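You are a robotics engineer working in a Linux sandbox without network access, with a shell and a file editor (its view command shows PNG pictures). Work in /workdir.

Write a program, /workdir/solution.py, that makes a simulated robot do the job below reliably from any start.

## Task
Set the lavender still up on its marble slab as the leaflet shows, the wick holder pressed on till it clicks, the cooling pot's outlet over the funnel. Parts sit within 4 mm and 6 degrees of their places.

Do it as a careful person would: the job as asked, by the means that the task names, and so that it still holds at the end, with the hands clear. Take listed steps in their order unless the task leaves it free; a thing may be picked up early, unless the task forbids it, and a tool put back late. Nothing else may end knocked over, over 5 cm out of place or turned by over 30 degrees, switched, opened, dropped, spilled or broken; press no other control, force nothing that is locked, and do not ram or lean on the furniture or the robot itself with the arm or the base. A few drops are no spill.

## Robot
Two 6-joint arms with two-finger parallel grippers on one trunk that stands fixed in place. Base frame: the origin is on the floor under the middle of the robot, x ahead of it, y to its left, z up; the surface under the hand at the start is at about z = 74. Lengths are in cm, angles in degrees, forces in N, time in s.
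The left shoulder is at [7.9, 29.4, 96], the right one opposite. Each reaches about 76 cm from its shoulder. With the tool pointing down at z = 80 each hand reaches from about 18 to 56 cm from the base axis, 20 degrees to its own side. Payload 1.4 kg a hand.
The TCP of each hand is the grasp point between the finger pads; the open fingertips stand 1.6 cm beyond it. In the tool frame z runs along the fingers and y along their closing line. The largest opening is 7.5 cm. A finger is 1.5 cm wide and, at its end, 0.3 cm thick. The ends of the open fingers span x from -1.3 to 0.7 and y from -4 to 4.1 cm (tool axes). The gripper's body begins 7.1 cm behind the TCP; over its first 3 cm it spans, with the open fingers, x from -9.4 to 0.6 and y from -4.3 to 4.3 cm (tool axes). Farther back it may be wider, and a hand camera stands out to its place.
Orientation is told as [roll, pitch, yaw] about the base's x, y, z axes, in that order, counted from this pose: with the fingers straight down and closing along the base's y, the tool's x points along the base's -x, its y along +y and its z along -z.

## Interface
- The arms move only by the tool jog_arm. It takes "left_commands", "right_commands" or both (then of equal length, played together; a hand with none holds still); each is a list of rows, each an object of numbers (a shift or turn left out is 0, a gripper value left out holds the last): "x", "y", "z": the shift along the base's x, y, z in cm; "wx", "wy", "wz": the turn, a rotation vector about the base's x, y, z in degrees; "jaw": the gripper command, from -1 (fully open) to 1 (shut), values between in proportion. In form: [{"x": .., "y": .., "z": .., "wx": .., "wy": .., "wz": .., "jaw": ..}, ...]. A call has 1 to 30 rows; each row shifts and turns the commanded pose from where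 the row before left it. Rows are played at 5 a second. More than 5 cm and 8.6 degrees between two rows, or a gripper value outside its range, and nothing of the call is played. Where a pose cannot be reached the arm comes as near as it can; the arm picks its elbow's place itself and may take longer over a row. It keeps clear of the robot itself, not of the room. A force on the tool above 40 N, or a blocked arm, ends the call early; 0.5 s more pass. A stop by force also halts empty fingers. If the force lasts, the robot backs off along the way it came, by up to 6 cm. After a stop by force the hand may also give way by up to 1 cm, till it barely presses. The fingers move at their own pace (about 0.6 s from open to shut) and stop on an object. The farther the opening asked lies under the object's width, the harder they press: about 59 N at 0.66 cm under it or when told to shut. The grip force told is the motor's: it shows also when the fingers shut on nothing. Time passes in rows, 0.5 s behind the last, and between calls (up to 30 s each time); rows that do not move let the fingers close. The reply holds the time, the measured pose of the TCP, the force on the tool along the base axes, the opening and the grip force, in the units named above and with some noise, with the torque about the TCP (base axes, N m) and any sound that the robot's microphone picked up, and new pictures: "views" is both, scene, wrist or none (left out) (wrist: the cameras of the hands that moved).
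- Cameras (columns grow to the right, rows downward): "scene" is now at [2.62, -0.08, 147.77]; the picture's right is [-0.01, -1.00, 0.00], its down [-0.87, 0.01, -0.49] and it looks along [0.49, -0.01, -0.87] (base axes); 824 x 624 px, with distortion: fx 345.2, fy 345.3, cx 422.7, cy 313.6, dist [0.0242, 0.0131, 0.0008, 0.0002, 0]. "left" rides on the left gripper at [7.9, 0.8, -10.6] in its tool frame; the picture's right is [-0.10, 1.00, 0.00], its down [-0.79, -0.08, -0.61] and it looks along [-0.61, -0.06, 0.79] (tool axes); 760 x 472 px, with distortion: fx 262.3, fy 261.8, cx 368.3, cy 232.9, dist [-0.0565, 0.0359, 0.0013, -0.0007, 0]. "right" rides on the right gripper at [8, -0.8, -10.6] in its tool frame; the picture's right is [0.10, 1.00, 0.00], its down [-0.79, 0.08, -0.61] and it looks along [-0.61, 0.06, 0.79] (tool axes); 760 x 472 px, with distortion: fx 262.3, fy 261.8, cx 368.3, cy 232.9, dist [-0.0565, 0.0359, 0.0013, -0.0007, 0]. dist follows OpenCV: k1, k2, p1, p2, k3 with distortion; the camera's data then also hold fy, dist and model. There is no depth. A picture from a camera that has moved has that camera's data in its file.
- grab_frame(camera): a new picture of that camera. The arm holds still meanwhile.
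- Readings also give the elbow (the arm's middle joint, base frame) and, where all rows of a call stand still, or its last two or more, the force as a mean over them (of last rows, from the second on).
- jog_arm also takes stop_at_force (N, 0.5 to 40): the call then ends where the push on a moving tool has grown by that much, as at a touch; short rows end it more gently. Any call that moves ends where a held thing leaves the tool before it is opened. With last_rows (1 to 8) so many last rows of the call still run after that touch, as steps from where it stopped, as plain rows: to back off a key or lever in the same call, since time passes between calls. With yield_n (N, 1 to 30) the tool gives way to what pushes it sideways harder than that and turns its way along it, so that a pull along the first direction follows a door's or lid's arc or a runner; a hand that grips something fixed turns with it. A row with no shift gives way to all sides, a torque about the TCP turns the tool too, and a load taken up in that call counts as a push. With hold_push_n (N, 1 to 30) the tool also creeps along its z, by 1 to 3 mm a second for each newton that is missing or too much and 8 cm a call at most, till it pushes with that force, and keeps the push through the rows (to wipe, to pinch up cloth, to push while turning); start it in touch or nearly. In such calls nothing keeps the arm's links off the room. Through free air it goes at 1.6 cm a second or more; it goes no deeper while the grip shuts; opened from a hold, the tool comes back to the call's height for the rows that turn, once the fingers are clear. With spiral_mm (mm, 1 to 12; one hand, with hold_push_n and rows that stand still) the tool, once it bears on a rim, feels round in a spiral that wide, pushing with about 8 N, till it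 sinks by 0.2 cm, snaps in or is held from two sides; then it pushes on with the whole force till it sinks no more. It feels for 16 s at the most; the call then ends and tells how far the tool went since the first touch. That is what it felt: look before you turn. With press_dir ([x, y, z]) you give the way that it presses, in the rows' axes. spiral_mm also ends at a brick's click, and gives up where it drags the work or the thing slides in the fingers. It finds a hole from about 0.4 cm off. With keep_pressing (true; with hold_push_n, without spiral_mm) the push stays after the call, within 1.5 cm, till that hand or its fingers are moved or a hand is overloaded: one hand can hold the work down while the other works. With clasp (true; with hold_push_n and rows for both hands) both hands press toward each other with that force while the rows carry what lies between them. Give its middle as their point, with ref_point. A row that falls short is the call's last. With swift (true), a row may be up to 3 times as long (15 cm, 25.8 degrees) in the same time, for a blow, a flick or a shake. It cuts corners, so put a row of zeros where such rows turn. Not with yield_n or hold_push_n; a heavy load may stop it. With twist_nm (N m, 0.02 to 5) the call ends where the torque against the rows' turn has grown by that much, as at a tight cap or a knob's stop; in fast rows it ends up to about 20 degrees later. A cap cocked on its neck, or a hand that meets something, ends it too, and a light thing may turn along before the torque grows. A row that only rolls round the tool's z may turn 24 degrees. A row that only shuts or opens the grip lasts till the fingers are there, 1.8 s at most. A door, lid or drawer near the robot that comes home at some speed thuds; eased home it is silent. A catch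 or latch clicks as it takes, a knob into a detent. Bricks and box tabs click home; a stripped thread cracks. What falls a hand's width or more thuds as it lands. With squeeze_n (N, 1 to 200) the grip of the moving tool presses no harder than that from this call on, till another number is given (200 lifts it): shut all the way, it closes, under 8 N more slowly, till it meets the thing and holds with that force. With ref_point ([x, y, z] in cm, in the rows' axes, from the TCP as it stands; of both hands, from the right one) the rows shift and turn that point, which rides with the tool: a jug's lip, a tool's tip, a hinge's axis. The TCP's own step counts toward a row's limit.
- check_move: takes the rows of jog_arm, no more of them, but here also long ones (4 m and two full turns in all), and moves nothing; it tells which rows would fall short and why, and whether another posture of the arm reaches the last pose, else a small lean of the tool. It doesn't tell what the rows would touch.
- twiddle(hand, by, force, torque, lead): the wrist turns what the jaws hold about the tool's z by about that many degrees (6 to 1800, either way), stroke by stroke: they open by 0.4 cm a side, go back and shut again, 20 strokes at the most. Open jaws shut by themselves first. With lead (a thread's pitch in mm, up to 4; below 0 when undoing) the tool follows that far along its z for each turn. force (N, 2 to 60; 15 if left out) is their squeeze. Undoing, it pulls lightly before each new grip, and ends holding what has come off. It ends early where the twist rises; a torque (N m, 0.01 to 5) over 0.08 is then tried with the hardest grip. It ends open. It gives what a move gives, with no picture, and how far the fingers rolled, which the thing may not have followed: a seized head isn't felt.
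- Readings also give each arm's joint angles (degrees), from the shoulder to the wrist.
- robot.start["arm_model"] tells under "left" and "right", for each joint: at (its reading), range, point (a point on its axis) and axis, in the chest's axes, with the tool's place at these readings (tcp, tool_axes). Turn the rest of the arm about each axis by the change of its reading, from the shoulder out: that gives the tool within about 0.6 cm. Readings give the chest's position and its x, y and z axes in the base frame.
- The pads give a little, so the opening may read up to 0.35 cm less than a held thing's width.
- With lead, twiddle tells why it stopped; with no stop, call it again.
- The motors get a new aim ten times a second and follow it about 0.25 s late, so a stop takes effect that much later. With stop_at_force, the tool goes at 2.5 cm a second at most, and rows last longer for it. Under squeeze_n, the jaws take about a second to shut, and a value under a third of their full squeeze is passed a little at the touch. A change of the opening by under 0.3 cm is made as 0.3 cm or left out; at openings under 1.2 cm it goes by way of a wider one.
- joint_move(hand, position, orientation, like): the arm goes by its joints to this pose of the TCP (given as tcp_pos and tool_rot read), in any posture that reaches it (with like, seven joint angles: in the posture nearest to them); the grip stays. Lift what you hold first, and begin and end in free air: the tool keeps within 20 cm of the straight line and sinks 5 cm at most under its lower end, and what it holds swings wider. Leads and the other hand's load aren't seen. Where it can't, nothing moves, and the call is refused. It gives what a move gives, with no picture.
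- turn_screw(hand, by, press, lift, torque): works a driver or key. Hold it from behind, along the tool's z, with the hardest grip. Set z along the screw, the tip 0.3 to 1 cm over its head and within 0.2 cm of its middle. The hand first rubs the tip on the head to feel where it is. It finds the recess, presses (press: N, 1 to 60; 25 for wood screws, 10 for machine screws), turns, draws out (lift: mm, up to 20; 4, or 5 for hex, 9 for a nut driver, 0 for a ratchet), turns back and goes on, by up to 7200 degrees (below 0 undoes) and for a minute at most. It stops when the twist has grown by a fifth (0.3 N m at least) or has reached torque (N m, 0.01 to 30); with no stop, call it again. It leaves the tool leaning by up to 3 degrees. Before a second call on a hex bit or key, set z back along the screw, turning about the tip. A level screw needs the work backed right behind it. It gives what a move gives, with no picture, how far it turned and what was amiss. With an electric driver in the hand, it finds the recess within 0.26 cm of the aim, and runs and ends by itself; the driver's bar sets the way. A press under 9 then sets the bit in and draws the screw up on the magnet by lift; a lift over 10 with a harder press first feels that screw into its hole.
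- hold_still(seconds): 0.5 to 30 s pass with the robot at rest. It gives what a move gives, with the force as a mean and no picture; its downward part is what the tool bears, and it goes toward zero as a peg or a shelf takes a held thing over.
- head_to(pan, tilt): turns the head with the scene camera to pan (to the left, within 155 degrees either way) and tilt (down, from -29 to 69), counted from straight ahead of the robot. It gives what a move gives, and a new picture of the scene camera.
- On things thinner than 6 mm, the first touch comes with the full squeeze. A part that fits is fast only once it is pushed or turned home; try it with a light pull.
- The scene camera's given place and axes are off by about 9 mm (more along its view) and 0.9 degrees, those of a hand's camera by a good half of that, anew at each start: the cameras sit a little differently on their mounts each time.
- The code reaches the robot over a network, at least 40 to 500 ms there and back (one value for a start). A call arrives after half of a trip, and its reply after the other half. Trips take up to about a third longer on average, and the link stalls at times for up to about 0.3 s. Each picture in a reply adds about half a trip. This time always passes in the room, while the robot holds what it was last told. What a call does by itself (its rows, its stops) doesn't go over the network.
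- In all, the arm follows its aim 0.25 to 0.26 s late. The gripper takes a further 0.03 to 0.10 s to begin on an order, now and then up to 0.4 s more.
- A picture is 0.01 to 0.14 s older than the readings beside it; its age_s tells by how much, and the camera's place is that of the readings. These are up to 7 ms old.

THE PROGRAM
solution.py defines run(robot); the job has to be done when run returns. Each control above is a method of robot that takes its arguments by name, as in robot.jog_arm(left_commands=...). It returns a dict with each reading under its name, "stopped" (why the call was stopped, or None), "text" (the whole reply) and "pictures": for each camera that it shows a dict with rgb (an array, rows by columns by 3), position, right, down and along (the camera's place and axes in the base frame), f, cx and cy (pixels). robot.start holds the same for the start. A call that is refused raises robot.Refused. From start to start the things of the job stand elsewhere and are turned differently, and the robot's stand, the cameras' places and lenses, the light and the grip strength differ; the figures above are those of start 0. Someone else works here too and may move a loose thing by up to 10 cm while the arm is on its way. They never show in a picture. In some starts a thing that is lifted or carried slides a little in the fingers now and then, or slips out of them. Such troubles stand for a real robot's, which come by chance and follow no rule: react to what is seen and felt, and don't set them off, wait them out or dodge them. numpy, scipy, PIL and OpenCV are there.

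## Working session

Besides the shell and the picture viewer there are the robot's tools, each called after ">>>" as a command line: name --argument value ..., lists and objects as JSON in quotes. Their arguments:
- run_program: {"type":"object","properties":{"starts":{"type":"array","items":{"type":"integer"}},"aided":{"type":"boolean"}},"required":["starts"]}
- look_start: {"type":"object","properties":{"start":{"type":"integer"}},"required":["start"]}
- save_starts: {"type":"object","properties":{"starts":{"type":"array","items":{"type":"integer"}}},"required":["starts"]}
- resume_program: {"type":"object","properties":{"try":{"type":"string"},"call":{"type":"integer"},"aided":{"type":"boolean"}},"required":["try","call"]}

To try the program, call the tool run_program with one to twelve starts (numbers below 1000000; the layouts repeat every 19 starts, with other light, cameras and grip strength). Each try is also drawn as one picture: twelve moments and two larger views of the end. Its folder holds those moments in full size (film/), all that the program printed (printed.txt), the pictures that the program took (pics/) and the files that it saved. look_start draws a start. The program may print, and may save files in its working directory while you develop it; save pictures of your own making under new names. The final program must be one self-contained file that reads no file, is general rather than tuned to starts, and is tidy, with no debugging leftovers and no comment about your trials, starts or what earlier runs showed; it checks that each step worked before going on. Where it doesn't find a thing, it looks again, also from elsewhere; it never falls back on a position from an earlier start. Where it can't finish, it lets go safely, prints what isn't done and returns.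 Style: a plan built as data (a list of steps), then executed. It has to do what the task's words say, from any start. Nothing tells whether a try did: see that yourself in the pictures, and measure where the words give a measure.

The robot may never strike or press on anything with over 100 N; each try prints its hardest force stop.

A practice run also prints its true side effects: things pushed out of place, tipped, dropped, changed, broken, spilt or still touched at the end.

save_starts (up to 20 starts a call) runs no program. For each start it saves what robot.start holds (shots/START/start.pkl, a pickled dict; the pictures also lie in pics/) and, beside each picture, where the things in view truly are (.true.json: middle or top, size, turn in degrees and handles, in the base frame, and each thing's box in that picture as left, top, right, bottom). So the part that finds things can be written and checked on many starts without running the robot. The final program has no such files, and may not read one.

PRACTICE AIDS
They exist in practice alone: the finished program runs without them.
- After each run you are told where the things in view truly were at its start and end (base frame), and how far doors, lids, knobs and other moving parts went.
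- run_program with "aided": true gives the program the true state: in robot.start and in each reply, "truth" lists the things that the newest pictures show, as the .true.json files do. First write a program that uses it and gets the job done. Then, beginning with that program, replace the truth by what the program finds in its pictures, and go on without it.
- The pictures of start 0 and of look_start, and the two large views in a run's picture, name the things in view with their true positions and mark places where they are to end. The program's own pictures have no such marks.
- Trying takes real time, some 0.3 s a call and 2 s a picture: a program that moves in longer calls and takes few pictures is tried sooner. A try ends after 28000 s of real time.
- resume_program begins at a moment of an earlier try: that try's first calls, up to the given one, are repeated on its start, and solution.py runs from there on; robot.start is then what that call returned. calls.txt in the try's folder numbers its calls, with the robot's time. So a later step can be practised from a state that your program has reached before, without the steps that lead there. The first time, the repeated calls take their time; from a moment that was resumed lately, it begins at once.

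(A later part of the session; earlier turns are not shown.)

```bash
cd /workdir/dev; cat src/72_grips.py
```

```text
# ---------------------------------------------------------------------------- grips and seats

# Costs of a transfer, and the saving for which a neighbour is moved first.
EASY, BEARABLE, WORTH_CLEARING = 3.2, 8.0, 2.5
# The corners of the middle of the table, where parts may be put down.
MIDDLE = np.array([(33, -35), (58, 35)])
# How far the empty pipe rest is slid when it is in the way.
SLIDE = 9.0


@dataclass
class Transfer:
    """One way to take a part to a seat: the hand, its grip, and the tool's pose in the part's frame."""
    cost: float
    step: Step
    hand: str = ""
    grip: Grip = None
    tool: np.ndarray = None

    @property
    def axial(self):
        """Whether the hand comes and goes along its fingers, as for a fallen part, rather than straight down and up."""
        return self.grip not in KIT[self.step.part].grips

    @property
    def rise(self):
        """How far the hand draws back from the part to be clear of it."""
        part = KIT[self.step.part]
        return max(min(part.radius + 1, 7) if self.axial else part.height - self.grip.tips + 2.2, 4.5)

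    @property
    def lifts(self):
        """The heights above the seat at which the arm has to have room."""
        return 0, 1.5, max(self.step.approach, self.rise)


def seat(scene, step):
    """The pose that a part has when it sits in its seat."""
    if not step.onto:
        return standing(step.seat, step.turn) @ KIT[step.part].resting(*step.lie)
    at = apply(scene.frame(step.onto), np.array(step.seat))[0]
    if step.also:
        span = (apply(scene.frame(step.also), KIT[step.also].height * UP)[0] - at) * LEVEL
        return standing(at + (span - unit(span) * KIT[step.part].feet[1, 0]) / 2, heading(span))
    base = scene.frame("pipe rest" if step.onto == "pipe rest" else "slab")
    return standing(at, heading(base[:3, 0]) + step.turn)


@cache
def strangeness(part, hand, grip):
    """A cost for each tool pose of a grip: if it is meagre, and if its camera would miss the part's tip."""
    cost = np.full(grip.tools.shape[:2], 2.0 * grip.meagre)
    for index in np.ndindex(cost.shape) if part.tip else ():
        eye, tip = grip.tools[index] @ MOUNTS[hand], np.array([part.tip], float)
        right, down, along = local(eye, tip)[0]
        in_view = abs(right) < 1.2 * along and -0.78 * along < down < 0.33 * along
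        cost[index] += 1.5 * (not in_view or part.shapes[0].hides(tip, eye[:3, 3])[0])
    return cost


def rest_moved(scene, way):
    """The step that slides the pipe rest along a way from where it is."""
    frame = scene.frame("pipe rest")
    x, y, _ = apply(frame, KIT["pipe rest"].mark)[0] + way
    return Step("pipe rest", "", (x, y, TABLE), 0.3, turn=heading(frame[:3, 0]))


def slides(scene):
    """Places to which the empty pipe rest can be slid without meeting anything or nearing an edge of the table."""
    skin = apply(scene.frame("pipe rest"), KIT["pipe rest"].skin)
    bounds = np.vstack([skin[:, :2], MIDDLE])
    for way in about(UP, np.arange(0, 360, 30.0)) @ (SLIDE, 0, 0):
        swept = np.vstack([skin + share * way for share in (0.25, 0.5, 0.75, 1)])
        gap = min(other.distance(local(frame, swept)).min() for other, frame in scene.placed("pipe rest"))
        if gap > 1.5 and abs(swept[:, :2] - swept[:, :2].clip(bounds.min(0), bounds.max(0))).max() < 0.5:
            yield rest_moved(scene, way)


def stopovers(scene, name, random, lying=False):
    """Places where a part can be put down, upright or on its side."""
    if name == "pipe rest":
        stops = []
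    elif name == "pipe" and not lying:
        stops = [replace(PIPE_AT_REST, turn=turn) for turn in PIPE_TURNS if "pipe rest" in scene.things]
    else:
        stops = [Step(name, "", (*random.uniform(*MIDDLE), TABLE), 0.3, turn=turn, lie=lie)
                 for turn in random.uniform(0, 360, 200) for lie in (KIT[name].lying if lying else [()])]
    for stop in stops:
        skin = apply(seat(scene, stop), KIT[name].skin)
        if all(other.distance(local(frame, skin)).min() > 2.5 for other, frame in scene.placed(name, stop.onto)):
            yield stop


class Choice:
    """Weighs the ways to move one part among other things. A place is a step; None is where the part is now."""

    def __init__(self, scene, name, others):
        self.scene, self.name, self.part, self.others = scene, name, KIT[name], others
        self.costs = cache(self.costs)

    def pose_at(self, place):
        return seat(self.scene, place) if place else self.scene.frame(self.name)

    def holds(self, place):
        return product(SIDES, self.part.fallen_grips if is_fallen(self.pose_at(place)) else self.part.grips)

    def costs(self, place, hand, grip, taking):
        """How awkward each tool pose of a grip is for taking the part from a place, or for putting it there."""
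        way, frame = Transfer(np.inf, place or Step(self.name, "", (), 0), hand, grip), self.pose_at(place)
        room = Room(self.scene, hand, self.others + [(self.part, frame)], grip.opening)
        if taking:
            cost = room.awkwardness(frame @ grip.tools, (0, 1.5, way.rise), 0.3, way.axial)
            return cost + strangeness(self.part, hand, grip)
        cost = room.awkwardness(frame @ grip.tools, way.lifts, axial=way.axial)
        turns = range(0, len(AZIMUTHS), max(self.part.period // 5, 1))
        return np.min([np.roll(cost, turn, axis=1) for turn in turns], axis=0)

    @property
    def effort(self):
        """How awkward it is at best to take the part."""
        return min(self.costs(None, hand, grip, True).min() for hand, grip in self.holds(None))

    def easiest(self, start, goal):
        ways = []
        for hand, grip in self.holds(start):
            cost = self.costs(start, hand, grip, True)
            if np.isfinite(cost).any():
                cost = cost + self.costs(goal, hand, grip, False)
            ways.append(Transfer(cost.min(), goal, hand, grip, grip.tools.reshape(-1, 4, 4)[cost.argmin()]))
        return min(ways, key=lambda way: way.cost)


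def next_transfer(scene, step, random):
    """The least awkward way to a part's seat where that is easy, else to the best stopover, else None.

    A fallen part that can't well be stood up is first laid down in a handier way.
    """
    choice = Choice(scene, step.part, scene.placed(step.part))
    best = choice.easiest(None, step)
    lowest, upright = best.cost, list(islice(stopovers(scene, step.part, random), 10))
    lying = islice(stopovers(scene, step.part, random, lying=True), 40 * is_fallen(scene.frame(step.part)))
    for stop in chain(upright, lying):
        if lowest < (BEARABLE if stop.lie else EASY):
            break
        leg, toll = choice.easiest(None, stop), 2.0 if stop.lie else 0.7
        if leg.cost + toll < lowest:
            onward = min(choice.easiest(stop, goal).cost for goal in [step] + upright * bool(stop.lie))
            if max(leg.cost, onward) + toll < lowest:
                best, lowest = leg, max(leg.cost, onward) + toll
    return best if np.isfinite(lowest) else None


def clearing(scene, name, movable, random):
    """The transfer of one of the movable things that makes a part much easier to take, else None."""
    spot = apply(scene.frame(name), KIT[name].middle)
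    near = sorted(movable, key=lambda other: KIT[other].distance(local(scene.frame(other), spot))[0])[:3]

    def effort(*gone, moved=()):
        others = scene.placed(name, *gone) + [(KIT[stop.part], seat(scene, stop)) for stop in moved]
        return Choice(scene, name, others).effort

    enough = effort() - WORTH_CLEARING
    if effort(*near) < enough:
        for other in [other for other in near if effort(other) < enough] or near:
            choice = Choice(scene, other, scene.placed(other))
            stops = slides(scene) if other == "pipe rest" else stopovers(scene, other, random)
            ways = [choice.easiest(None, stop) for stop in islice(stops, 12)]
            ways = [(effort(*near, moved=[way.step]), way) for way in ways if way.cost < BEARABLE]
            if ways := [(left + way.cost / 3, way) for left, way in ways if left < enough]:
                return min(ways, key=first)[1]
    return None


def lookouts(scene, spot, distance):
    """Hands and tool poses from which to look at a spot, the handiest first, with the ways to their cameras."""
    axes = aim(*np.meshgrid(np.arange(0, 360, 30.0), (0.0, 20.0, 40.0))).reshape(-1, 3, 3)
    ways, things = [], scene.placed()
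    for hand, (farther, toll) in product(SIDES, ((0, 0), (6, 2), (14, 4))):
        tools = pose(spot - (distance + farther) * axes[..., 2], axes)
        for cost, tool in zip(Room(scene, hand, things, WIDEST).awkwardness(tools, (0,)), tools):
            eye = (tool @ MOUNTS[hand])[:3, 3]
            if np.isfinite(cost):
                hidden = any(part.hides(local(frame, spot[None]), local(frame, eye))[0] for part, frame in things)
                ways.append((cost + toll + 8 * hidden, hand, tool, unit(eye - spot)))
    return [way[1:] for way in sorted(ways, key=first)]


class Landing:
    """The way of a held part down into a seat, at the yaw that suits the arm best as the part now hangs."""

    def __init__(self, arm, transfer):
        self.arm, self.scene, self.transfer, self.step = arm, arm.scene, transfer, transfer.step
        self.name, self.part = self.step.part, KIT[self.step.part]
        turns = standing((0, 0, 0), np.arange(0, 360.0, self.part.period or 5))
        tools = seat(self.scene, self.step) @ turns @ np.linalg.inv(self.scene.frames[self.name])
        room = Room(self.scene, arm.hand, self.scene.placed(self.name), transfer.grip.opening)
        costs = room.awkwardness(tools, transfer.lifts, 0.3, transfer.axial)
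        self.cost, self.turn, self.aside = costs.min(), turns[costs.argmin()], np.zeros(3)

    @property
    def goal(self):
        goal = seat(self.scene, self.step) @ self.turn
        if self.step.plumb:
            off = (apply(self.scene.frame("slab"), np.array(self.step.plumb))[0] - goal[:3, 3]) * LEVEL
            goal = pose(unit(off) * min(norm(off), 0.1)) @ goal
        return pose(self.aside) @ goal

    @property
    def height(self):
        """How far the part's highest foot is above its seat."""
        return (apply(self.scene.frame(self.name), self.part.feet) - apply(self.goal, self.part.feet))[:, 2].max()

    @property
    def foot(self):
        """The middle of the part's feet in the tool frame."""
        return apply(self.scene.frames[self.name], self.part.feet).mean(0)

    def tool(self, lift):
        return raised(self.goal, lift) @ np.linalg.inv(self.scene.frames[self.name])

    def trim(self, tool, upright, tolerance, tries):
        levers = np.array([3, 3, 3 if self.part.period else 0.5]) + np.ptp(self.part.feet[:, 0]) / 3
        self.arm.trim(tool, self.foot, np.r_[1, 1, upright, levers], tolerance, tries)

    def poise(self, aside):
        """Holds the part just over the rim, so that the shoulder alone, the steadiest joint, takes it in.

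        It aims a little short, because the soft wrist lets a part that meets something slide outward.
        """
        arm = self.arm
        slopes = arm.linkage.jacobian(arm.joints, apply(arm.tool, self.foot)[0])[:3]
        yielding = slopes @ (slopes[2] / STIFFNESS)
        self.aside = aside - 0.06 * unit(yielding) * LEVEL
        entering = arm.posture(self.tool(self.step.depth - 0.2))
        entering[1] += 0.5 / slopes[2, 1]
        self.trim(self.scene.tool(arm.hand, entering), 0.45, 0.11, 4)

    def sink(self):
        """Lowers the part, past the rim in short steps that can't force it, till it is home or stuck."""
        stuck = 0
        for _ in range(12):
            height = self.height
            if height < 0.2 or stuck == 2 or (stuck and self.step.snug and height < self.step.entered):
                break
            if height < max(self.step.depth - 0.55, 0.62):
                self.arm.glide(self.tool(max(height - 2.2, 0)), stride=0.5)
            else:
                self.trim(self.tool(height - 0.5 - 0.2 * stuck * (not self.step.snug)), 1, 0, 1)
            stuck = stuck + 1 if self.height > height - (0.25 if self.step.snug else 0.12) else 0
```

```bash
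cd /workdir/dev; cat src/80_job.py
```

```text
# ------------------------------------------------------------------------------------ the job

# Tool poses from which the left hand surveys its side of the table: x, y, z, azimuth, pitch.
VANTAGES = [(38, 26, 101, -20, 10), (49, 40, 97, 35, 30), (43, 6, 99, -55, 35), (33, 22, 95, 25, -10)]
# The spaces that the arms keep out of as long as the slab or the leaflet has not been seen.
UNSEEN = {"slab": Part("table", [Block("table", (26, -60, TABLE), (90, 60, TABLE + 13))]),
          "leaflet": Part("table", [Block("table", (60, -45, TABLE), (90, 45, TABLE + 30))])}
# How far from the middle of its seat a part is lowered, try after try.
SEEKING = 0.22 * np.array([(0, 0, 0), (0, 0, 0), (-1, 0, 0), (1, 0, 0), (0, 1, 0), (0, -1, 0)])
SHOVED = spreads((1.0, 1.0, 0), (0, 0, 3))
JOSTLED = spreads(0.2, 1)
SETTLED = spreads(0.3, (5, 5, 2))
UPSET = spreads((0.7, 0.7, 0.25), (5, 5, 0))
# The forces of one press after another, and how each swells and ebbs from row to row.
PRESSES = (19, 25, 31, 37)
SWELL = np.r_[np.linspace(0.1, 1, 10), 1, 1, np.linspace(0.8, 0, 5)]
PATIENCE = 18


class Job:
    """Works through the plan with both arms, one at a time."""

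    def __init__(self, robot, plan):
        self.robot, self.plan, self.scene, self.random = robot, plan, Scene(), np.random.default_rng(0)
        self.arms = {hand: Arm(robot, self.scene, hand) for hand in SIDES}
        self.done, self.doubtful, self.transfer = [], set(), None
        self.lost, self.losses, self.first_view, self.first_frames = {}, Counter(), None, {}

    # Moving about.

    def held(self, arm):
        return next((name for name in self.scene.things if self.scene.carriers[name] == arm.hand), None)

    def room(self, arm, opening):
        held = self.held(arm)
        load = apply(self.scene.frames[held], KIT[held].skin) if held else np.zeros((0, 3))
        things = self.scene.placed(held) + [(UNSEEN[name], np.eye(4)) for name in self.scene.missing if name in UNSEEN]
        return Room(self.scene, arm.hand, things, opening, load, self.arms[OTHER[arm.hand]].joints)

    def go(self, arm, posture, opening=None, look=False):
        """Takes an arm, with what it holds, to a posture along a free route."""
        if not self.held(arm):
            arm.catch_up()
        route = self.room(arm, max(arm.opening, opening or 0)).route(arm.joints, posture, self.random)
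        arm.travel(*route, opening=opening, look=look)

    def park(self, arm):
        if abs(arm.joints - PARKED[arm.hand]).max() > 4:
            self.go(arm, PARKED[arm.hand])

    # Looking.

    def is_gone(self, name, found):
        """Whether a thing that ought to be in plain view is not there."""
        return found and found.outline.share > 0.6 and found.quality < 0.15 and self.scene.presence(name, found) < 0.2

    def lose(self, name, touched=False):
        """Forgets where a part is. One that was touched, or was lost before, may have fallen."""
        scene = self.scene
        self.losses[name] += 1 + touched
        self.lost[name] = scene.frame(name)
        self.done = [step for step in self.done if step.part != name or step.clicks]
        for each in ("pipe", "pipe rest") if name in ("pipe", "pipe rest") else (name,):
            if each == name or not (scene.carriers[each] or each in self.built or is_fallen(scene.frame(each))):
                scene.lose(each)

    @property
    def built(self):
        return {name for step in self.done for name in (step.part, step.onto)}

    def study(self, arm, name, mishap=None):
        """Learns from the picture that came with the arm's last move; returns the named part's fit."""
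        camera = arm.hand + " camera"
        fits = self.scene.see(self.scene.view(camera, arm.reply["pictures"][arm.hand]), camera, name, mishap)
        for other in fits.keys() - self.built - {name, self.held(arm)}:
            if self.is_gone(other, fits[other]):
                self.lose(other)
        return fits.get(name)

    def sight(self, arm, name, mishap=None, touched=False):
        """Studies the last picture, which has to show the named part unless that is hidden."""
        found = self.study(arm, name, mishap)
        if found and found.quality < 0.2:
            self.lose(name, touched)
            raise Trouble(f"the {name} is not where it should be")

    def watch(self, arm, tilt=2.5):
        """Studies the last picture for how the held part lies in the fingers."""
        name, step = self.held(arm), self.transfer.step
        if not self.grips(arm):
            raise Trouble(f"the {name} has slipped out")
        twists = bool(KIT[name].period)
        self.scene.doubt(name, self.scene.slip(name, 0.1, 0.035, 0.5, 0.3, 2 * twists))
        self.study(arm, name, self.scene.slip(name, 0.5, (0.2, 0.1, 0.2), 9, tilt, 9 * twists))
        if step.onto in self.scene.missing:
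            raise Trouble(f"the {step.onto} has been moved")

    def search(self, camera, picture):
        """Looks all over a picture for the missing parts that stand on the table; returns the view."""
        scene, view = self.scene, self.scene.view(camera, picture)
        if scene.missing:
            known = {name: scene.frame(name) for name in scene.things}
            for name, frame in survey(view, scene.missing, known).items():
                scene.add(name, frame)
        scene.see(view, camera)
        return view

    def search_from_head(self):
        """Forgets the things that the head sees to be gone, and looks for all that are missing."""
        for arm in self.arms.values():
            self.park(arm)
        picture = self.robot.head_to(pan=0, tilt=57)["pictures"]["scene"]
        if "head" not in self.scene.frames:
            self.scene.put("head", View(picture).eye, spreads((0.7, 0.7, 0.9), 0.7))
        view = self.scene.view("head", picture)
        for name in [*(step.part for step in reversed(PLAN)), "pipe rest", "slab"]:
            if name in self.scene.things and self.is_gone(name, self.scene.try_fit(view, "head", name, JOSTLED)):
                self.lose(name, touched=name in self.built)
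        return self.search("head", picture)

    def peer(self, arm, tool):
        """The picture that an open hand takes at a pose; None if it has no room there."""
        self.park(self.arms[OTHER[arm.hand]])
        with suppress(Trouble):
            posture = arm.posture(tool)
            if self.room(arm, WIDEST).gaps(posture[None])[1].min() > TRAVEL_GAP:
                self.go(arm, posture, WIDEST, look=True)
                return arm.reply["pictures"][arm.hand]
        return None

    def tour(self):
        """Takes each hand to its vantages, and yields it with the pictures that it takes there."""
        for (hand, side), (x, y, z, azimuth, pitch) in product(SIDES.items(), VANTAGES):
            if picture := self.peer(self.arms[hand], pose((x, y * side, z), aim(float(azimuth * side), float(pitch)))):
                yield hand, picture

    def close_views(self, spot, distance):
        """Yields views of a spot from the handiest places, each from a new side."""
        sights = []
        for hand, tool, sight in lookouts(self.scene, spot, distance):
            if all(sight @ other < 0.82 for other in sights) and (picture := self.peer(self.arms[hand], tool)):
                sights.append(sight)
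                view = self.scene.view(hand + " camera", picture)
                self.scene.see(view, hand + " camera")
                yield view

    def leads(self, name, hunches, spots, overview):
        """Yields the places to look at for a lost part, each with how much is new there since the beginning.

        What is new, hidden from the head or near the part's last place comes first.
        """
        frames, things = {other: self.scene.frame(other) for other in self.scene.things}, self.scene.placed()
        moved = [(KIT[other], frame) for other, frame in frames.items()
                 if norm((frame - self.first_frames.get(other, 0))[:3, 3]) > 1.5]
        places = np.vstack([*(apply(hunch, KIT[name].mark) for hunch in hunches), onto_tops(spots, things)])
        new = novelty(overview, self.first_view, name, places, moved)
        promise = new + 0.2 * hiding_places(overview, places, things) - 0.008 * norm((places - places[0])[:, :2])
        promise[:len(hunches)] += 0.25
        for _ in range(LEADS):
            best = promise.argmax()
            yield places[best], new[best]
            apart = norm(places - places[best])
            promise -= (apart < 4) + 0.3 * (apart < 7)

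    def track_down(self, name, last, overview):
        """Looks closely at one place after another, till it is plain where and how a lost part rests.

        The more often it was lost, the plainer that has to be before the other places are left out.
        """
        scene, hunches, finds = self.scene, [last, self.scene.frame(name)], []
        scene.lose(name)
        spots = inner_spots(overview, scene.placed())
        for place, new in self.leads(name, hunches, spots, overview):
            views = list(islice(self.close_views(place, 5.5 + 1.2 * KIT[name].radius), 2))
            score, frame = recognise(views, name, spots[norm((spots - place)[:, :2]) < 6.5], scene.placed(), hunches)
            finds.append((score + 0.25 * new, frame, views))
            if finds[-1][0] > RECOGNISED + 0.07 * self.losses[name]:
                break
        score, frame, views = max(finds, key=first)
        if score > RECOGNISED:
            if frame[2, 3] < TABLE + 0.4 and lean(frame) < 7:
                scene.add(name, standing((*frame[:2, 3], TABLE), heading(frame[:3, 0])))
            else:
                scene.add(name, frame, spreads((0.6, 0.6, 0.2), 3))
            for view in views:
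                if name in scene.unsure:
                    scene.check_yaw(view, name)

    def find(self, needed):
        """Looks for the missing parts with the head, and then for the lost and needed ones with the hands."""
        if set(self.scene.missing) - {"leaflet"}:
            overview = self.search_from_head()
            for name, last in list(self.lost.items()):
                if name not in LARGE and (self.losses[name] > 1 or name in self.scene.missing):
                    self.track_down(name, last, overview)
                if name in self.scene.things or name not in needed:
                    del self.lost[name]
        pictures = self.tour()
        while needed.intersection(self.scene.missing) and (seen := next(pictures, None)):
            self.search(seen[0] + " camera", seen[1])
        for name in needed.intersection(self.scene.missing):
            self.lost.setdefault(name, standing((45, 0, TABLE)))
            raise Trouble(f"the {name} is nowhere to be seen")

    def check_tip(self, name):
        """Looks at a part from up to three sides, till it is plain which way its tip points."""
        views = islice(self.close_views(apply(self.scene.frame(name), KIT[name].mark)[0], 14), 3)
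        while KIT[name].tip and name in self.scene.unsure and next(views, None):
            pass

    def get_to_know(self):
        """Finds the parts, and the errors of each arm from how the table looks to its camera."""
        for arm in self.arms.values():
            self.scene.see_fingers(arm.hand, self.robot.start["pictures"][arm.hand])
        self.first_view = self.search_from_head()
        for hand, picture in self.tour():
            self.scene.see_fingers(hand, picture)
            self.search(hand + " camera", picture)
        self.first_frames = {name: self.scene.frame(name) for name in self.scene.things}

    # Taking and giving.

    def grips(self, arm):
        return arm.opening > self.transfer.grip.width / 2.5

    def take_hold(self, arm):
        """Lines the open hand up with the part by sight and grips it."""
        transfer, scene = self.transfer, self.scene
        name, grip = transfer.step.part, transfer.grip
        part, planned = KIT[name], scene.frame(name)

        def tool(lift):
            return drawn_back(scene.frame(name) @ transfer.tool, lift, transfer.axial)

        scene.tried.append((arm.hand, tool(0)))
        self.park(self.arms[OTHER[arm.hand]])
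        self.go(arm, arm.posture(tool(transfer.rise)), grip.opening, look=True)
        scene.doubt(name, SHOVED)
        self.sight(arm, name)
        cost = self.room(arm, grip.opening).awkwardness(tool(0)[None], (0, 1.5, transfer.rise), 0.1, transfer.axial)
        if np.isinf(cost).any() or norm(apply(scene.frame(name), part.skin) - apply(planned, part.skin)).max() > 1.2:
            raise Trouble(f"the {name} stands elsewhere than it seemed")
        arm.glide(tool(transfer.rise - 1), tool(0.7), look=True)
        self.sight(arm, name, SHOVED)
        arm.glide(tool(0), stride=0.5)
        arm.trim(tool(0), PAD, np.array([1, 1.2, 0.8, 3, 3, 3]), 0.17, tries=3)
        arm.set_opening(0, squeeze_n=grip.squeeze)
        if not (self.grips(arm) and -0.5 < arm.opening - grip.width < 0.35):
            self.lose(name, touched=True)
            raise Trouble(f"the fingers did not close on the {name} as they should")
        scene.gripped(name, arm.hand, grip)
        self.doubtful.discard(name)

    def pick(self, arm):
        """Grips the part and lifts it."""
        self.take_hold(arm)
        name = self.held(arm)
        arm.bear(KIT[name].weight, apply(self.scene.frames[name], KIT[name].middle)[0], doubt=0.25)
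        arm.glide(raised(arm.tool, 1.2), raised(arm.tool, self.transfer.rise), look=True)
        self.watch(arm, tilt=6)

    def slide(self, arm):
        """Grips the empty pipe rest by its post and slides it over the table; its way back is added to the plan."""
        self.take_hold(arm)
        if self.plan[-1].part != "pipe rest":
            self.plan = self.plan + [rest_moved(self.scene, np.zeros(3))]
        arm.glide(seat(self.scene, self.transfer.step) @ np.linalg.inv(self.scene.frames["pipe rest"]), stride=0.5)
        self.release(arm)
        self.sight(arm, "pipe rest", SHOVED)

    def carry(self, arm):
        """Takes the held part to above its seat; if it has shifted in the fingers on the way, plans anew."""
        step = self.transfer.step
        for _ in range(3):
            landing = Landing(arm, self.transfer)
            if np.isinf(landing.cost):
                raise Trouble(f"the {step.part} hangs so that it can't be put in its place")
            planned = landing.tool(0)
            self.go(arm, arm.posture(landing.tool(step.approach)), look=True)
            self.watch(arm)
            if norm(motion_between(planned, landing.tool(0)) * (1, 1, 1, 15, 15, 15)) < 1.3:
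                break
        return landing

    def lower(self, arm, landing, aside):
        """Lines the held part up just above its seat and lowers it; tells whether it went in."""
        step = landing.step
        arm.glide(landing.tool(step.approach - 0.7), landing.tool(step.depth + 0.6), look=True)
        arm.bear(arm.load, arm.load_point)
        self.watch(arm)
        landing.poise(aside)
        landing.sink()
        arm.look()
        self.watch(arm)
        return self.press(arm, landing) if step.clicks else landing.height < step.entered

    def press(self, arm, landing):
        """Presses the held part down and eases off again, harder each time, till it clicks."""
        resting, home, load = arm.joints, raised(arm.tool, -landing.height), arm.load
        for force in PRESSES:
            with suppress(Trouble):
                if not arm.clicked:
                    arm.push(resting, 3 + (force - 3) * SWELL, landing.foot)
        arm.bear(load)
        arm.follow(np.array([arm.posture(home) if arm.clicked else resting] * 2))
        return arm.clicked

    def place(self, arm):
        """Puts the held part into its seat, lets it go and looks at it.

        Where it doesn't go in, what it is to stand on may sit askew; then that step is done over.
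        """
        landing = self.carry(arm)
        onto = landing.step.onto
        below = next((step for step in self.done if step.part == onto), None)
        for aside in SEEKING:
            if self.lower(arm, landing, aside):
                self.release(arm)
                return self.sight(arm, landing.name, SETTLED, touched=True)
            arm.glide(raised(arm.tool, landing.step.approach - 0.7 - landing.height), look=True)
            found = self.study(arm, onto, UPSET) if below else None
            if found and self.is_gone(onto, found):
                self.lose(onto, touched=True)
            if below and not self.is_done(below):
                break
        if below:
            self.done.remove(below)
            self.doubtful.add(onto)
        raise Trouble(f"the {landing.name} does not go into its seat")

    def release(self, arm):
        """Lets the held part rest in its seat, opens and draws the hand up."""
        step = self.transfer.step
        self.scene.seated(step, seat(self.scene, step))
        if arm.load > 0.5:
            arm.push(arm.joints, np.linspace(-arm.load, 0, 4)[1:], arm.load_point)
        arm.bear(0)
        arm.set_opening(self.transfer.grip.opening)
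        arm.glide(drawn_back(arm.tool, self.transfer.rise, self.transfer.axial), look=True)

    # Mishaps.

    def lift(self, arm, height):
        """Lifts a hand by a height, or as far as it easily goes."""
        lifts = [raised(arm.tool, share * height) for share in (1, 0.7, 0.45, 0.25, 0.12)]
        for tool in islice((tool for tool in lifts if joint_room(self.scene.posture(arm.hand, tool)) > 2), 1):
            arm.glide(tool)

    def withdraw(self, arm):
        """Opens a hand and lifts it; what it held has to be looked for."""
        if self.held(arm):
            self.lose(self.held(arm), touched=True)
        arm.bear(0)
        arm.set_opening(max(arm.opening, self.transfer.grip.opening))
        self.lift(arm, 11)

    def set_down(self, arm):
        """Puts the held part on a free place, from where it can be gripped anew."""
        name = self.held(arm)
        stops = chain(*(islice(stopovers(self.scene, name, self.random, lying), 30) for lying in (False, True)))
        landings = [Landing(arm, replace(self.transfer, step=stop)) for stop in stops]
        best = min(landings, key=lambda landing: landing.cost + 5 * bool(landing.step.lie), default=None)
        if not best or np.isinf(best.cost):
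            return self.shed(arm)
        self.transfer = best.transfer
        self.place(arm)

    def shed(self, arm):
        """Lets the held part go just above a free place on the table, as upright as the arm can hold it there."""
        name, room = self.held(arm), self.room(arm, WIDEST)
        axes = aim(*np.meshgrid(np.arange(0, 360, 45.0), np.arange(-15, 55, 15.0))).reshape(-1, 3, 3)
        lowest = (np.vstack([room.load, FINGERTIP]) @ axes[:, 2].T).min(0)
        spots = self.random.uniform(*np.c_[MIDDLE, [TABLE + 0.6] * 2], (60, 1, 3))
        tools = pose(spots - np.outer(lowest, UP), axes).reshape(-1, 4, 4)
        held = tools @ self.scene.frames[name]
        middles = apply(held, KIT[name].middle)[:, 0]
        gaps = np.min([part.distance(local(frame, middles)) for part, frame in room.things], axis=0) - KIT[name].radius
        costs = room.awkwardness(tools, (0, 6)) + 0.1 * lean(held) + 2 * np.maximum(4 - gaps, 0)
        if np.isinf(costs.min()):
            raise Trouble(f"there is no room for the {name}")
        tool = tools[costs.argmin()]
        self.go(arm, arm.posture(raised(tool, 6)))
        arm.glide(raised(tool, -0.3), stride=0.8)
        self.withdraw(arm)

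    def recover(self):
        """Leaves the working hand empty and in free air."""
        arm = self.arms[self.transfer.hand]
        if self.held(arm) in (None, "pipe rest") or not self.grips(arm):
            self.withdraw(arm)
        elif self.transfer.step.clicks and arm.clicked:
            self.release(arm)
        else:
            self.lift(arm, 1.5)
            put_away = self.set_down if self.transfer.step in self.plan else self.shed
            put_away(arm)
        self.transfer = None

    def leave(self):
        """Puts down what is still held and takes the hands away."""
        for _ in range(4):
            with suppress(Trouble, ValueError, self.robot.Refused):
                if self.transfer:
                    self.recover()
                for arm in self.arms.values():
                    self.park(arm)

    # The plan.

    def is_done(self, step):
        """Whether a part has clicked home or, for the others, sits upright in the middle of its seat."""
        if step.clicks:
            return any(arm.clicked for arm in self.arms.values())
        known = {step.part, step.onto} <= {"", *self.scene.things}
        if not known or self.scene.carriers[step.part] or step.part in self.doubtful:
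            return False
        frame, goal, part = self.scene.frame(step.part), seat(self.scene, step), KIT[step.part]
        turn = wrapped(heading(frame[:3, 0]) - heading(goal[:3, 0]), part.period or 1)
        off = apply(frame, part.feet) - apply(goal, part.feet)
        if not step.onto:
            return norm(off).max() < 2 and abs(turn) < 12
        return norm(off[:, :2]).max() < 0.38 and abs(off[:, 2]).max() < 0.35 and max(lean(frame), abs(turn)) < 4.5

    @property
    def to_do(self):
        return [step for step in self.plan if step not in self.done]

    @property
    def movable(self):
        """The parts that still wait on the table, and the pipe rest when it is empty."""
        names = [step.part for step in self.to_do[1:] if step.part not in self.built]
        names += ["pipe rest"] * ("pipe" in self.built and self.to_do[0].part != "pipe rest")
        frames = {name: self.scene.frame(name) for name in names if name in self.scene.things}
        return [name for name, frame in frames.items() if frame[2, 3] < TABLE + 0.3 and not is_fallen(frame)]

    def choose(self, step):
        """The next transfer for a step: of its part or, where that is hemmed in, of a neighbour."""
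        transfer = next_transfer(self.scene, step, self.random)
        if not transfer or transfer.cost > BEARABLE:
            transfer = clearing(self.scene, step.part, self.movable, self.random) or transfer
        if not transfer:
            self.lose(step.part)
            raise Trouble(f"no arm can take the {step.part} to its place")
        return transfer

    def attempt(self, step):
        """Takes the part of a step to its seat or a stopover, from wherever it is by now, or makes room for that."""
        if self.transfer:
            self.recover()
        if not self.is_done(step):
            self.find({step.part, step.onto})
            self.check_tip(step.part)
        if step != self.to_do[0]:
            return
        if not self.is_done(step):
            self.transfer = self.choose(step)
            arm = self.arms[self.transfer.hand]
            if self.transfer.step.part == "pipe rest":
                self.slide(arm)
            else:
                self.pick(arm)
                self.place(arm)
            self.transfer = None
        if self.is_done(step):
            self.done.append(step)
            for arm in self.arms.values():
                arm.clicked = False

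    def carry_out(self):
        """Does the steps in their order, and goes on to the next only when one is seen to be done."""
        attempts = Counter()
        while self.to_do:
            step = self.to_do[0]
            attempts[step] += 1
            if attempts[step] > PATIENCE:
                raise Trouble(f"the {step.part} does not get to its place")
            try:
                self.attempt(step)
                if not self.to_do:
                    self.search_from_head()
            except (Trouble, ValueError) as trouble:
                print(f"Trouble with the {step.part}: {trouble}.")


def run(robot):
    job = Job(robot, PLAN)
    try:
        job.get_to_know()
        job.carry_out()
    except (Trouble, ValueError, robot.Refused) as trouble:
        print(f"Stopped: {trouble}.")
        job.leave()
    undone = [f"{step.part} onto {step.onto or 'its place'}" for step in job.to_do]
    print("Not done: " + ", ".join(undone) + "." if undone else "The still is set up.")
```

```bash
cd /workdir/dev; cat src/70_plan.py; cat src/30_kit.py
```

```text
# ----------------------------------------------------------------------------------- planning

FAR = 4.0
TRAVEL_GAP = 2.6
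PACE = np.array([0.2, 0.2, 0.16, 0.13, 0.13, 0.13])
TRUNK = Part("black", [Block("black", (-12, -46, 70), (17.3, 46, 87)), Block("black", (-6, -7, 87), (7, 7, 155)),
                       *(rod("black", (6, 30 * side, 87), (6, 30 * side, 100), 8.5) for side in SIDES.values())])
PARKED = {hand: LINKAGES[hand].solve(pose((25, 48 * side, 100), aim(40.0 * side, 0.0))) for hand, side in SIDES.items()}
OTHER = {"left": "right", "right": "left"}


class Room:
    """What one arm has to keep clear of, with the opening and the load that it has."""

    def __init__(self, scene, hand, things, opening, load=np.zeros((0, 3)), other_posture=None):
        self.linkage, self.things, self.opening, self.load = LINKAGES[hand], things, opening, load
        self.bias, self.shift = scene.bias(hand, scene.postures[hand][0]), scene.errors[hand][BASE]
        self.tried = [apply(tool, 10 * np.eye(3)) for used, tool in scene.tried if used == hand]
        other = LINKAGES[OTHER[hand]]
        centres, radii = other.spheres(PARKED[OTHER[hand]] if other_posture is None else other_posture, WIDEST)
        self.other_arm = [(centre, radius + 2) for centre, radius in zip(centres, radii) if radius > 3]

    def gaps(self, joints):
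        """The spheres' centres at these readings, and how far each is from touching anything."""
        centres, radii = self.linkage.spheres(joints + self.bias, self.opening, self.load)
        centres += self.shift
        points, size = centres.reshape(-1, 3), np.tile(radii, len(joints))
        gap = np.minimum(points[:, 2] - TABLE - size, FAR)
        for part, frame in self.things:
            near = norm(points - apply(frame, part.middle)) < part.radius + size + FAR
            if near.any():
                gap[near] = np.minimum(gap[near], part.distance(local(frame, points[near])) - size[near])
        for centre, radius in self.other_arm:
            gap = np.minimum(gap, norm(points - centre) - radius - size)
        gap = gap.reshape(centres.shape[:2])
        count = len(radii) - self.linkage.limb_count
        hand = centres[:, :count]
        own = [TRUNK.distance(hand.reshape(-1, 3)).reshape(-1, count)]
        own += [norm(hand - centres[:, k, None]) - radii[k] + 1 for k in range(count, count + 8)]
        gap[:, :count] = np.minimum(gap[:, :count], np.min(own, axis=0) - radii[:count])
        return centres, gap

    def awkwardness(self, tools, lifts, care=1.0, axial=False):
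        """How ill the arm is placed at tool poses and drawn back from them; infinite where it can't be there."""
        spare, slant = np.inf, 180 - lean(tools)
        for along_fingers in (False, True)[:1 + axial]:
            ways = pose(-self.shift) @ drawn_back(tools[..., None, :, :], np.array(lifts), along_fingers)
            joints = self.linkage.solve(ways) - self.bias
            spare = np.minimum(spare, joint_room(joints).min(-1))
        bend = joints[..., 2].min(-1) - JOINT_LOW[2]
        cost = 3 * np.exp(-abs(spare) / 9) + 4 * np.exp(-abs(bend) / 14) + 0.5 * (slant / 50) ** 2
        cost += sum(2.5 * np.exp(-norm(apply(tools, 10 * np.eye(3)) - marks).max(-1) / 3) for marks in self.tried)
        cost = np.where((spare > 2.5 * care) & (slant < 92), cost, np.inf)
        within = np.isfinite(cost)
        if within.any():
            gaps = self.gaps(joints[within].reshape(-1, 6))[1].reshape(within.sum(), len(lifts), -1).min(1)
            fingers, rest = np.split(gaps, [2 * len(self.linkage.finger)], axis=1)
            rest = rest.min(1)
            blocked = (fingers.min(1) < 0.08 * care) | (rest < 0.4 * care)
            cramped = 0.1 * np.exp(-abs(fingers) / 0.4).sum(1) + 5 * sum(np.exp(-abs(rest) / cm) for cm in (1.1, 0.3))
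            cost[within] += np.where(blocked, np.inf, cramped)
        return cost

    def route(self, start, goal, random):
        """Waypoints from one posture to another by a lazily checked road map, and a safe speed."""
        ends = np.array([start, goal])
        end_centres, end_gaps = self.gaps(ends)

        def clear(postures):
            centres, gap = self.gaps(postures)
            away = norm(centres[:, None] - end_centres)
            return (gap >= np.minimum((end_gaps - 0.25 + 0.1 * margin * away).min(1), margin)).all(1)

        def passable(a, b):
            return clear(np.linspace(a, b, int(abs(b - a) @ PACE * 2) + 3)[1:-1]).all()

        margin = TRAVEL_GAP
        if passable(start, goal):
            return ends, 1.0
        lifts = self.linkage.solve(raised(self.linkage.tool(ends)[:, None], np.array([3, 6, 10, 15, 21, 28])))
        for count, spread, margin in ((50, 0.6, TRAVEL_GAP), (160, 1.0, 1.9), (300, 1.5, 1.2)):
            strays = start + random.uniform(-0.1, 1.1, (count, 1)) * (goal - start)
            strays += spread * random.normal((0, -12, -5, 8, 0, 0), (14, 18, 20, 22, 14, 20), (count, 6))
            nodes = np.vstack([lifts.reshape(-1, 6), strays])
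            nodes = nodes[joint_room(nodes) > 2]
            nodes = np.vstack([ends, nodes[clear(nodes)]])
            cost, checked = norm((nodes[:, None] - nodes) * PACE) + 1.0, set()
            cost[0, 1] = cost[1, 0] = np.inf
            for _ in range(120):
                length, before = dijkstra(cost, indices=0, return_predecessors=True)
                if np.isinf(length[1]):
                    break
                path = [1]
                while path[0] != 0:
                    path.insert(0, before[path[0]])
                for a, b in zip(path, path[1:]):
                    if (a, b) not in checked and not passable(nodes[a], nodes[b]):
                        cost[a, b] = cost[b, a] = np.inf
                        break
                    checked.add((a, b))
                else:
                    return nodes[path], margin / TRAVEL_GAP
        raise Trouble("no free way for the arm")


# ------------------------------------------------------------------------------------ the kit

AZIMUTHS = np.arange(0, 360, 5.0)
PITCHES = np.r_[-180:16:15, 25, 35, 42, 47, 50, 52, 54, 55, 56, 58, 59.5, 61, 65, 70, 75:180:15]


@dataclass(frozen=True)
class Grip:
    """A grip across an upright band: its width, and how far down the fingertips reach.

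    A pinch on a wall lies `beside` the part's axis by the wall's radius. The more `meagre` a grip is,
    the less of the band it catches with the pads' ends; it serves where no other can be reached.
    The fingers lean against the band's axis within the range of `pitches`, pass it by their `bite`
    at most, and open by some `play` more than the width. A band that is not upright has an
    `origin`: x and z in the part's frame, and the tilt of its axis.
    """
    width: float
    tips: float
    beside: float = 0.0
    squeeze: float = 60.0
    pitches: tuple = (-30, 75)
    meagre: int = 0
    bite: float = 2.0
    play: float = 2.0
    origin: tuple = (0, 0, 0)

    @property
    def opening(self):
        return min(self.width + self.play, WIDEST)

    @cached_property
    def tools(self):
        """Tool poses in the part's frame, a row for each pitch and a column for each azimuth."""
        axes = aim(*np.meshgrid(AZIMUTHS, PITCHES[PITCHES == PITCHES.clip(*self.pitches)]))
        pad = PAD + (0, 0, 0.35 * self.meagre)
        height = self.tips + np.maximum((axes[..., 2, :] @ (pad - FINGERTIP).T).max(-1), 1.7 - pad[2])
        inward = unit(axes[..., 2] * LEVEL)
        excess = np.maximum((inward[..., None, :] @ axes @ (FINGERTIP - pad).T).max(-1) - self.bite, 0)
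        band = pose((self.origin[0], 0, self.origin[1]), about((0, 1, 0), self.origin[2]))
        return band @ pose(height[..., None] * UP - excess * inward + axes @ ((0, self.beside, 0) - pad), axes)

    def anyhow(self):
        """The forms of this grip that serve for a part that does not stand."""
        if self.beside:
            return [replace(self, pitches=(-50, 50))]
        around = replace(self, pitches=(-180, 180), play=1.4)
        return [around] * (not self.meagre) + [replace(around, meagre=1, bite=0.45)]


def wall_grips(width, tips, radius):
    return [Grip(width, tips, side * radius, pitches=(-30, 50)) for side in (1, -1)]


KIT = {
    "slab": Part("white", [
        Block("white", (-15.49, -6.78, 0), (15.49, 6.78, 1.33), crease=0.6),
        ring("brass", 2.42, 3.58, 1.33, 2, x=-9.3, crease=0.6, clarity=2),
        ring("brass", 3.0, 3.21, 1.33, 2, x=4.21, crease=0.6, clarity=2),
        ring("brass", 2.32, 2.5, 1.33, 2, x=11.44, crease=0.6, clarity=2),
    ], period=360),
    "burner": Part("brass", [
        Lathe("brass", [(0, 0), (2.03, 0), (2.2, 0.18), (2.2, 2.07, 1), (1.76, 2.4), (0.6, 2.4, 0.5),
                        (0.6, 3.08), (0.48, 3.2, 0.4), (0, 3.2)]),
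    ], [Grip(4.4, 1.0), Grip(4.4, 1.3, meagre=1)], weight=0.7),
    "wick holder": Part("grey", [
        Lathe("steel", [(0, 0), (1.05, 0), (1.05, 1.3), (0, 1.3)]),
        ring("grey", 0, 1.05, 1.28, 1.3, clarity=0),
        Lathe("white", [(0, 1.3), (0.33, 1.3, 0.3), (0.33, 1.9), (0, 1.9)]),
    ], [Grip(2.1, 0.2), Grip(2.1, 0.55, meagre=1)], weight=0.1),
    "trivet": Part("black", [
        *(ring("black", 3.85, 4.25, low, low + 0.97, crease=0.15) for low in (0, 4.83)),
        *(Block("black", (3.88, -0.68, 0.97), (4.17, 0.68, 4.83), standing((0, 0, 0), yaw), crease=0)
          for yaw in (45, 135, 225, 315)),
    ], wall_grips(0.5, 4.1, 4.03), weight=1.5, period=90),
    "boiler": Part("copper", [
        Lathe("copper", [(0, 0), (3.6, 0), (3.6, 0.72, 0), (4.45, 0.72, 0), (4.94, 1.98), (4.94, 3.13),
                         (4.21, 4.59), (2.9, 5.58, 1), (2.9, 7.4), (2.65, 7.4, 1), (2.56, 7.1),
                         (2.56, 0.7, 0), (0, 0.7)]),
    ], [Grip(5.85, 5.8)], weight=2.3, lies=(115,)),
    "column": Part("copper", [
        Lathe("copper", [(1.87, 0, 0), (2.31, 0), (2.31, 1.2, 0), (2.88, 1.2), (2.88, 5.72), (2.64, 5.72, 1),
                         (2.56, 5.4), (2.56, 1.45, 0), (1.87, 1.45, 0), (1.87, 0, 0)]),
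    ], [Grip(5.8, 3.4)], weight=0.7),
    "sieve": Part("purple", [
        Lathe("steel", [(0, 0), (2.4, 0), (2.4, 2.8), (0.3, 2.8, 0), (0.3, 4.6, 0), (0.65, 4.6), (0.65, 6), (0, 6)]),
        ring("purple", 0.4, 2.1, 2.8, 2.9, clarity=0),
    ], [Grip(1.3, 4.4)], weight=0.4),
    "dome": Part("copper", [
        Lathe("copper", [(0, 0), (2.3, 0), (2.3, 1, 0), (2.88, 1, 0), (3.39, 1.84), (3.39, 2.79),
                         (2.53, 3.91), (1.14, 4.98, 1), (1.14, 6.6), (0.83, 6.6, 0.3), (0.69, 6.4, 1),
                         (0.69, 5, 0), (0, 5)]),
    ], [Grip(2.32, 5.1)], weight=1.0, lies=(121,)),
    "flask": Part("blue", [
        Lathe("blue", [(0, 0), (1.9, 0), (2.1, 0.24), (2.1, 2.37, 0.7), (0.91, 3.46, 0.3), (0.93, 5), (0.7, 5, 0.5),
                       (0.59, 4.83), (0.59, 3, 0), (0, 3)]),
    ], [Grip(2.0, 3.55, squeeze=22)], weight=0.5, gloss=3),
    "funnel": Part("white", [
        Lathe("white", [(0, 0), (0.4, 0), (0.54, 0.22), (0.54, 0.9), (1.8, 2.1, 1), (1.8, 2.92),
                        (1.48, 2.92), (1.48, 2.13, 0.5), (0.15, 1.1), (0, 1.1)]),
    ], [Grip(3.6, 1.4, squeeze=22), Grip(3.6, 2.0, squeeze=22, meagre=1)], weight=0.1, lies=(56, 90)),
    "pedestal": Part("walnut", [
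        Lathe("walnut", [(0, 0), (2.66, 0), (2.79, 0.18), (2.79, 0.93, 0.7), (1.57, 2.16, 0.3), (1.57, 4.39),
                         (2.79, 5.59, 1), (2.79, 7), (2.23, 7, 0.3), (2.07, 6.8, 0.7), (2.07, 6.41, 0.5), (0, 6.41)]),
    ], [Grip(5.6, 5.1)], weight=0.95),
    "pot": Part("copper", [
        Lathe("copper", [(0, 0), (1.9, 0), (1.9, 0.6, 0), (3.42, 0.6), (3.42, 7.2), (3.53, 7.53), (3.2, 7.53, 1),
                         (3.13, 7.2), (3.13, 0.9, 0), (0, 0.9)]),
        *tube("brass", [(3.3, 1.96), (6.9, 1.74), (7.2, 1.45), (7.2, 1)], 0.28, clarity=2.5),
    ], wall_grips(0.45, 5.4, 3.27), spare_grips=[Grip(6.84, 4.2)], weight=1.3, period=360, mark=(0, 0, 3.8),
        tip=(6, 0, 2.2), lies=(89,), spin=64),
    "coil": Part("copper", [
        Lathe("brass", [(0, 0), (3, 0), (3, 0.28, 0.5), (0, 0.28)]),
        ring("copper", 1.6, 2.45, 0.28, 6.2, clarity=0),
        rod("brass", (0, 0, 6.2), (0, 0, 8.42), 0.48),
        Lathe("brass", [(0, 8.42), (1.14, 8.42), (1.14, 10.5), (0.83, 10.5, 0.3), (0.69, 10.3, 1),
                        (0.69, 9, 0), (0, 9)]),
    ], [Grip(2.3, 8.35)], spare_grips=[Grip(0.96, 6.5)], weight=1.1, lies=(96,)),
    "pipe": Part("copper", [
        Lathe("brass", [(0, 4.7), (0.45, 4.7), (0.57, 4.9), (0.57, 5.88, 0), (1.03, 5.88, 0.3), (1.03, 6.26),
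                        (0.77, 6.26, 0), (0.77, 9.48), (0.48, 9.48, 0.5), (0.48, 8.2, 0), (0, 8.2)]),
        Lathe("brass", [(0, 0), (0.45, 0), (0.57, 0.2), (0.57, 1.18, 0), (1.03, 1.18, 0.3), (1.03, 1.7), (0, 1.7)],
              pose((13.52, 0, 0))),
        *tube("copper", [(0.3, 7.16), (4.54, 7.87), (10.32, 6.19), (13.08, 4.68), (13.54, 3.8), (13.52, 1.7)], 0.55),
    ], [Grip(1.6, 6.7), Grip(1.6, 7.95)], spare_grips=[Grip(1.1, -0.9, origin=(7.4, 7.04, 106))], weight=1.0,
        period=360, feet=[(0, 0, 4.7), (13.52, 0, 0)], tip=(14.2, 0, 3), lies=(98,), spin=86, mark=(6.75, 0, 7.2)),
    "thermometer": Part("white", [
        Lathe("steel", [(0, 0), (0.16, 0), (0.27, 0.2), (0.27, 1.2, 0), (1.49, 1.2), (1.48, 2.3), (0, 2.3)]),
        ring("white", 0, 1.4, 2.29, 2.31, clarity=0),
    ], [Grip(3.05, 0.7, squeeze=22), *(Grip(3.05, tips, squeeze=22, meagre=1) for tips in (1.45, 1.8)),
        Grip(3.05, 1.45, squeeze=22, meagre=2, bite=0.6)], weight=0.25, lies=(42, 90)),
    "pipe rest": Part("wood", [
        Block("wood", (-2.25, -7.02, 0), (15.78, 2.0, 1.76), crease=0.5),
        Lathe("wood", [(0, 1.76), (1.27, 1.76, 0), (1.27, 6.48), (0, 6.48)]),
    ], [Grip(2.54, 3.8)], period=360, mark=(6.75, -2.5, 1.76)),
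    "leaflet": Part("white", [
        Block("white", (-21, 0, 0.1), (21, 0.3, 30.6), pose(axes=about((1, 0, 0), -29.0))),
        Block("card", (-17, 10, 0), (17, 19.3, 14), clarity=0),
    ], period=360, mark=(0, 3, 5)),
}


@dataclass(frozen=True)
class Step:
    """Puts a part on its seat, a point in the frame of what it stands on, `depth` deep in it.

    On its way down it has to come `over` things of that height. A part with a second foot
    has that `also` in another part. `turn` is its yaw against the slab, the pipe rest or, on
    the bare table, the robot. The play in a wide seat is used to keep the stack `plumb` over
    that point of the slab. A `snug` part binds in its seat as long as it is held; it is let go
    as soon as its foot is in, and slides home. On the bare table a part may also `lie`.
    """
    part: str
    onto: str
    seat: tuple
    depth: float
    over: float = 0.0
    clicks: bool = False
    also: str = ""
    turn: float = 0.0
    plumb: tuple = ()
    snug: bool = False
    lie: tuple = ()

    @property
    def approach(self):
        """The height above the seat from which the part goes straight down."""
        return max(self.depth, self.over) + 2.0

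    @property
    def entered(self):
        """The height above the seat under which the part is surely in, and may be let go."""
        if not self.onto:
            return 0.8
        return self.depth - 0.08 if self.snug else np.clip(0.45 * self.depth, 0.3, 0.6)


FIRE_RING, COOLER_RING, FLASK_RING = (-9.3, 0, 1.36), (4.21, 0, 1.36), (11.44, 0, 1.36)
PLAN = [
    Step("burner", "slab", FIRE_RING, 0.64),
    Step("wick holder", "burner", (0, 0, 2.4), 0.8, clicks=True),
    Step("trivet", "slab", FIRE_RING, 0.64, over=4.3),
    Step("boiler", "trivet", (0, 0, 5.06), 0.74, plumb=FIRE_RING),
    Step("column", "boiler", (0, 0, 6.17), 1.2, plumb=FIRE_RING),
    Step("sieve", "column", (0, 0, 1.48), 4.25),
    Step("dome", "column", (0, 0, 4.72), 1.0, over=2.8, plumb=FIRE_RING),
    Step("flask", "slab", FLASK_RING, 0.64),
    Step("funnel", "flask", (0, 0, 3.82), 1.18, snug=True),
    Step("pedestal", "slab", COOLER_RING, 0.64),
    Step("pot", "pedestal", (0, 0, 6.41), 0.6, plumb=COOLER_RING),
    Step("coil", "pot", (0, 0, 0.92), 6.6, plumb=COOLER_RING),
    Step("pipe", "dome", (0, 0, 0.7), 1.2, also="coil"),
    Step("thermometer", "pipe", (0, 0, 8.33), 1.15),
]
PIPE_AT_REST = Step("pipe", "pipe rest", (0, 0, 0.6), 1.2)
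PIPE_TURNS = (0, 20, -40, 40, -60, 60, -90, 90, 120, -120)
```

```bash
cd /workdir/dev; export OMP_NUM_THREADS=1 OPENBLAS_NUM_THREADS=1; python lg.py 039_start86 0 999 > /tmp/l86.txt; grep -n "thermometer\|PRINT" /tmp/l86.txt | head -30; python lg.py 039_start67 0 999 > /tmp/l67.txt; grep -n "thermometer\|PRINT\|pipe rest" /tmp/l67.txt | head -40
```

```text
218:PRINT Trouble with the dome: the dome is not where it should be.
479:PRINT Trouble with the thermometer: no arm can take the thermometer to its place.
519:PRINT Trouble with the thermometer: no arm can take the thermometer to its place.
562:PRINT Trouble with the thermometer: no arm can take the thermometer to its place.
600:PRINT Trouble with the thermometer: no arm can take the thermometer to its place.
635:PRINT Trouble with the thermometer: no arm can take the thermometer to its place.
715:PRINT Trouble with the thermometer: no arm can take the thermometer to its place.
384:PRINT Trouble with the coil: stopped in row 5 (right hand): the held thing left the tool; the commanded pose is now the measured one.
471:PLAN thermometer onto pipe right cost 11.7 pitch 60
486:PRINT Trouble with the thermometer: stopped in row 5 (right hand): the held thing left the tool; the commanded pose is now the measured one.
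514:PRINT Trouble with the thermometer: no arm can take the thermometer to its place.
528:PRINT Trouble with the thermometer: no arm can take the thermometer to its place.
542:PRINT Trouble with the thermometer: no arm can take the thermometer to its place.
556:PRINT Trouble with the thermometer: no arm can take the thermometer to its place.
570:PRINT Trouble with the thermometer: no arm can take the thermometer to its place.
634:PRINT Trouble with the thermometer: no arm can take the thermometer to its place.
699:PRINT Trouble with the thermometer: no arm can take the thermometer to its place.
764:PRINT Trouble with the thermometer: no arm can take the thermometer to its place.
```

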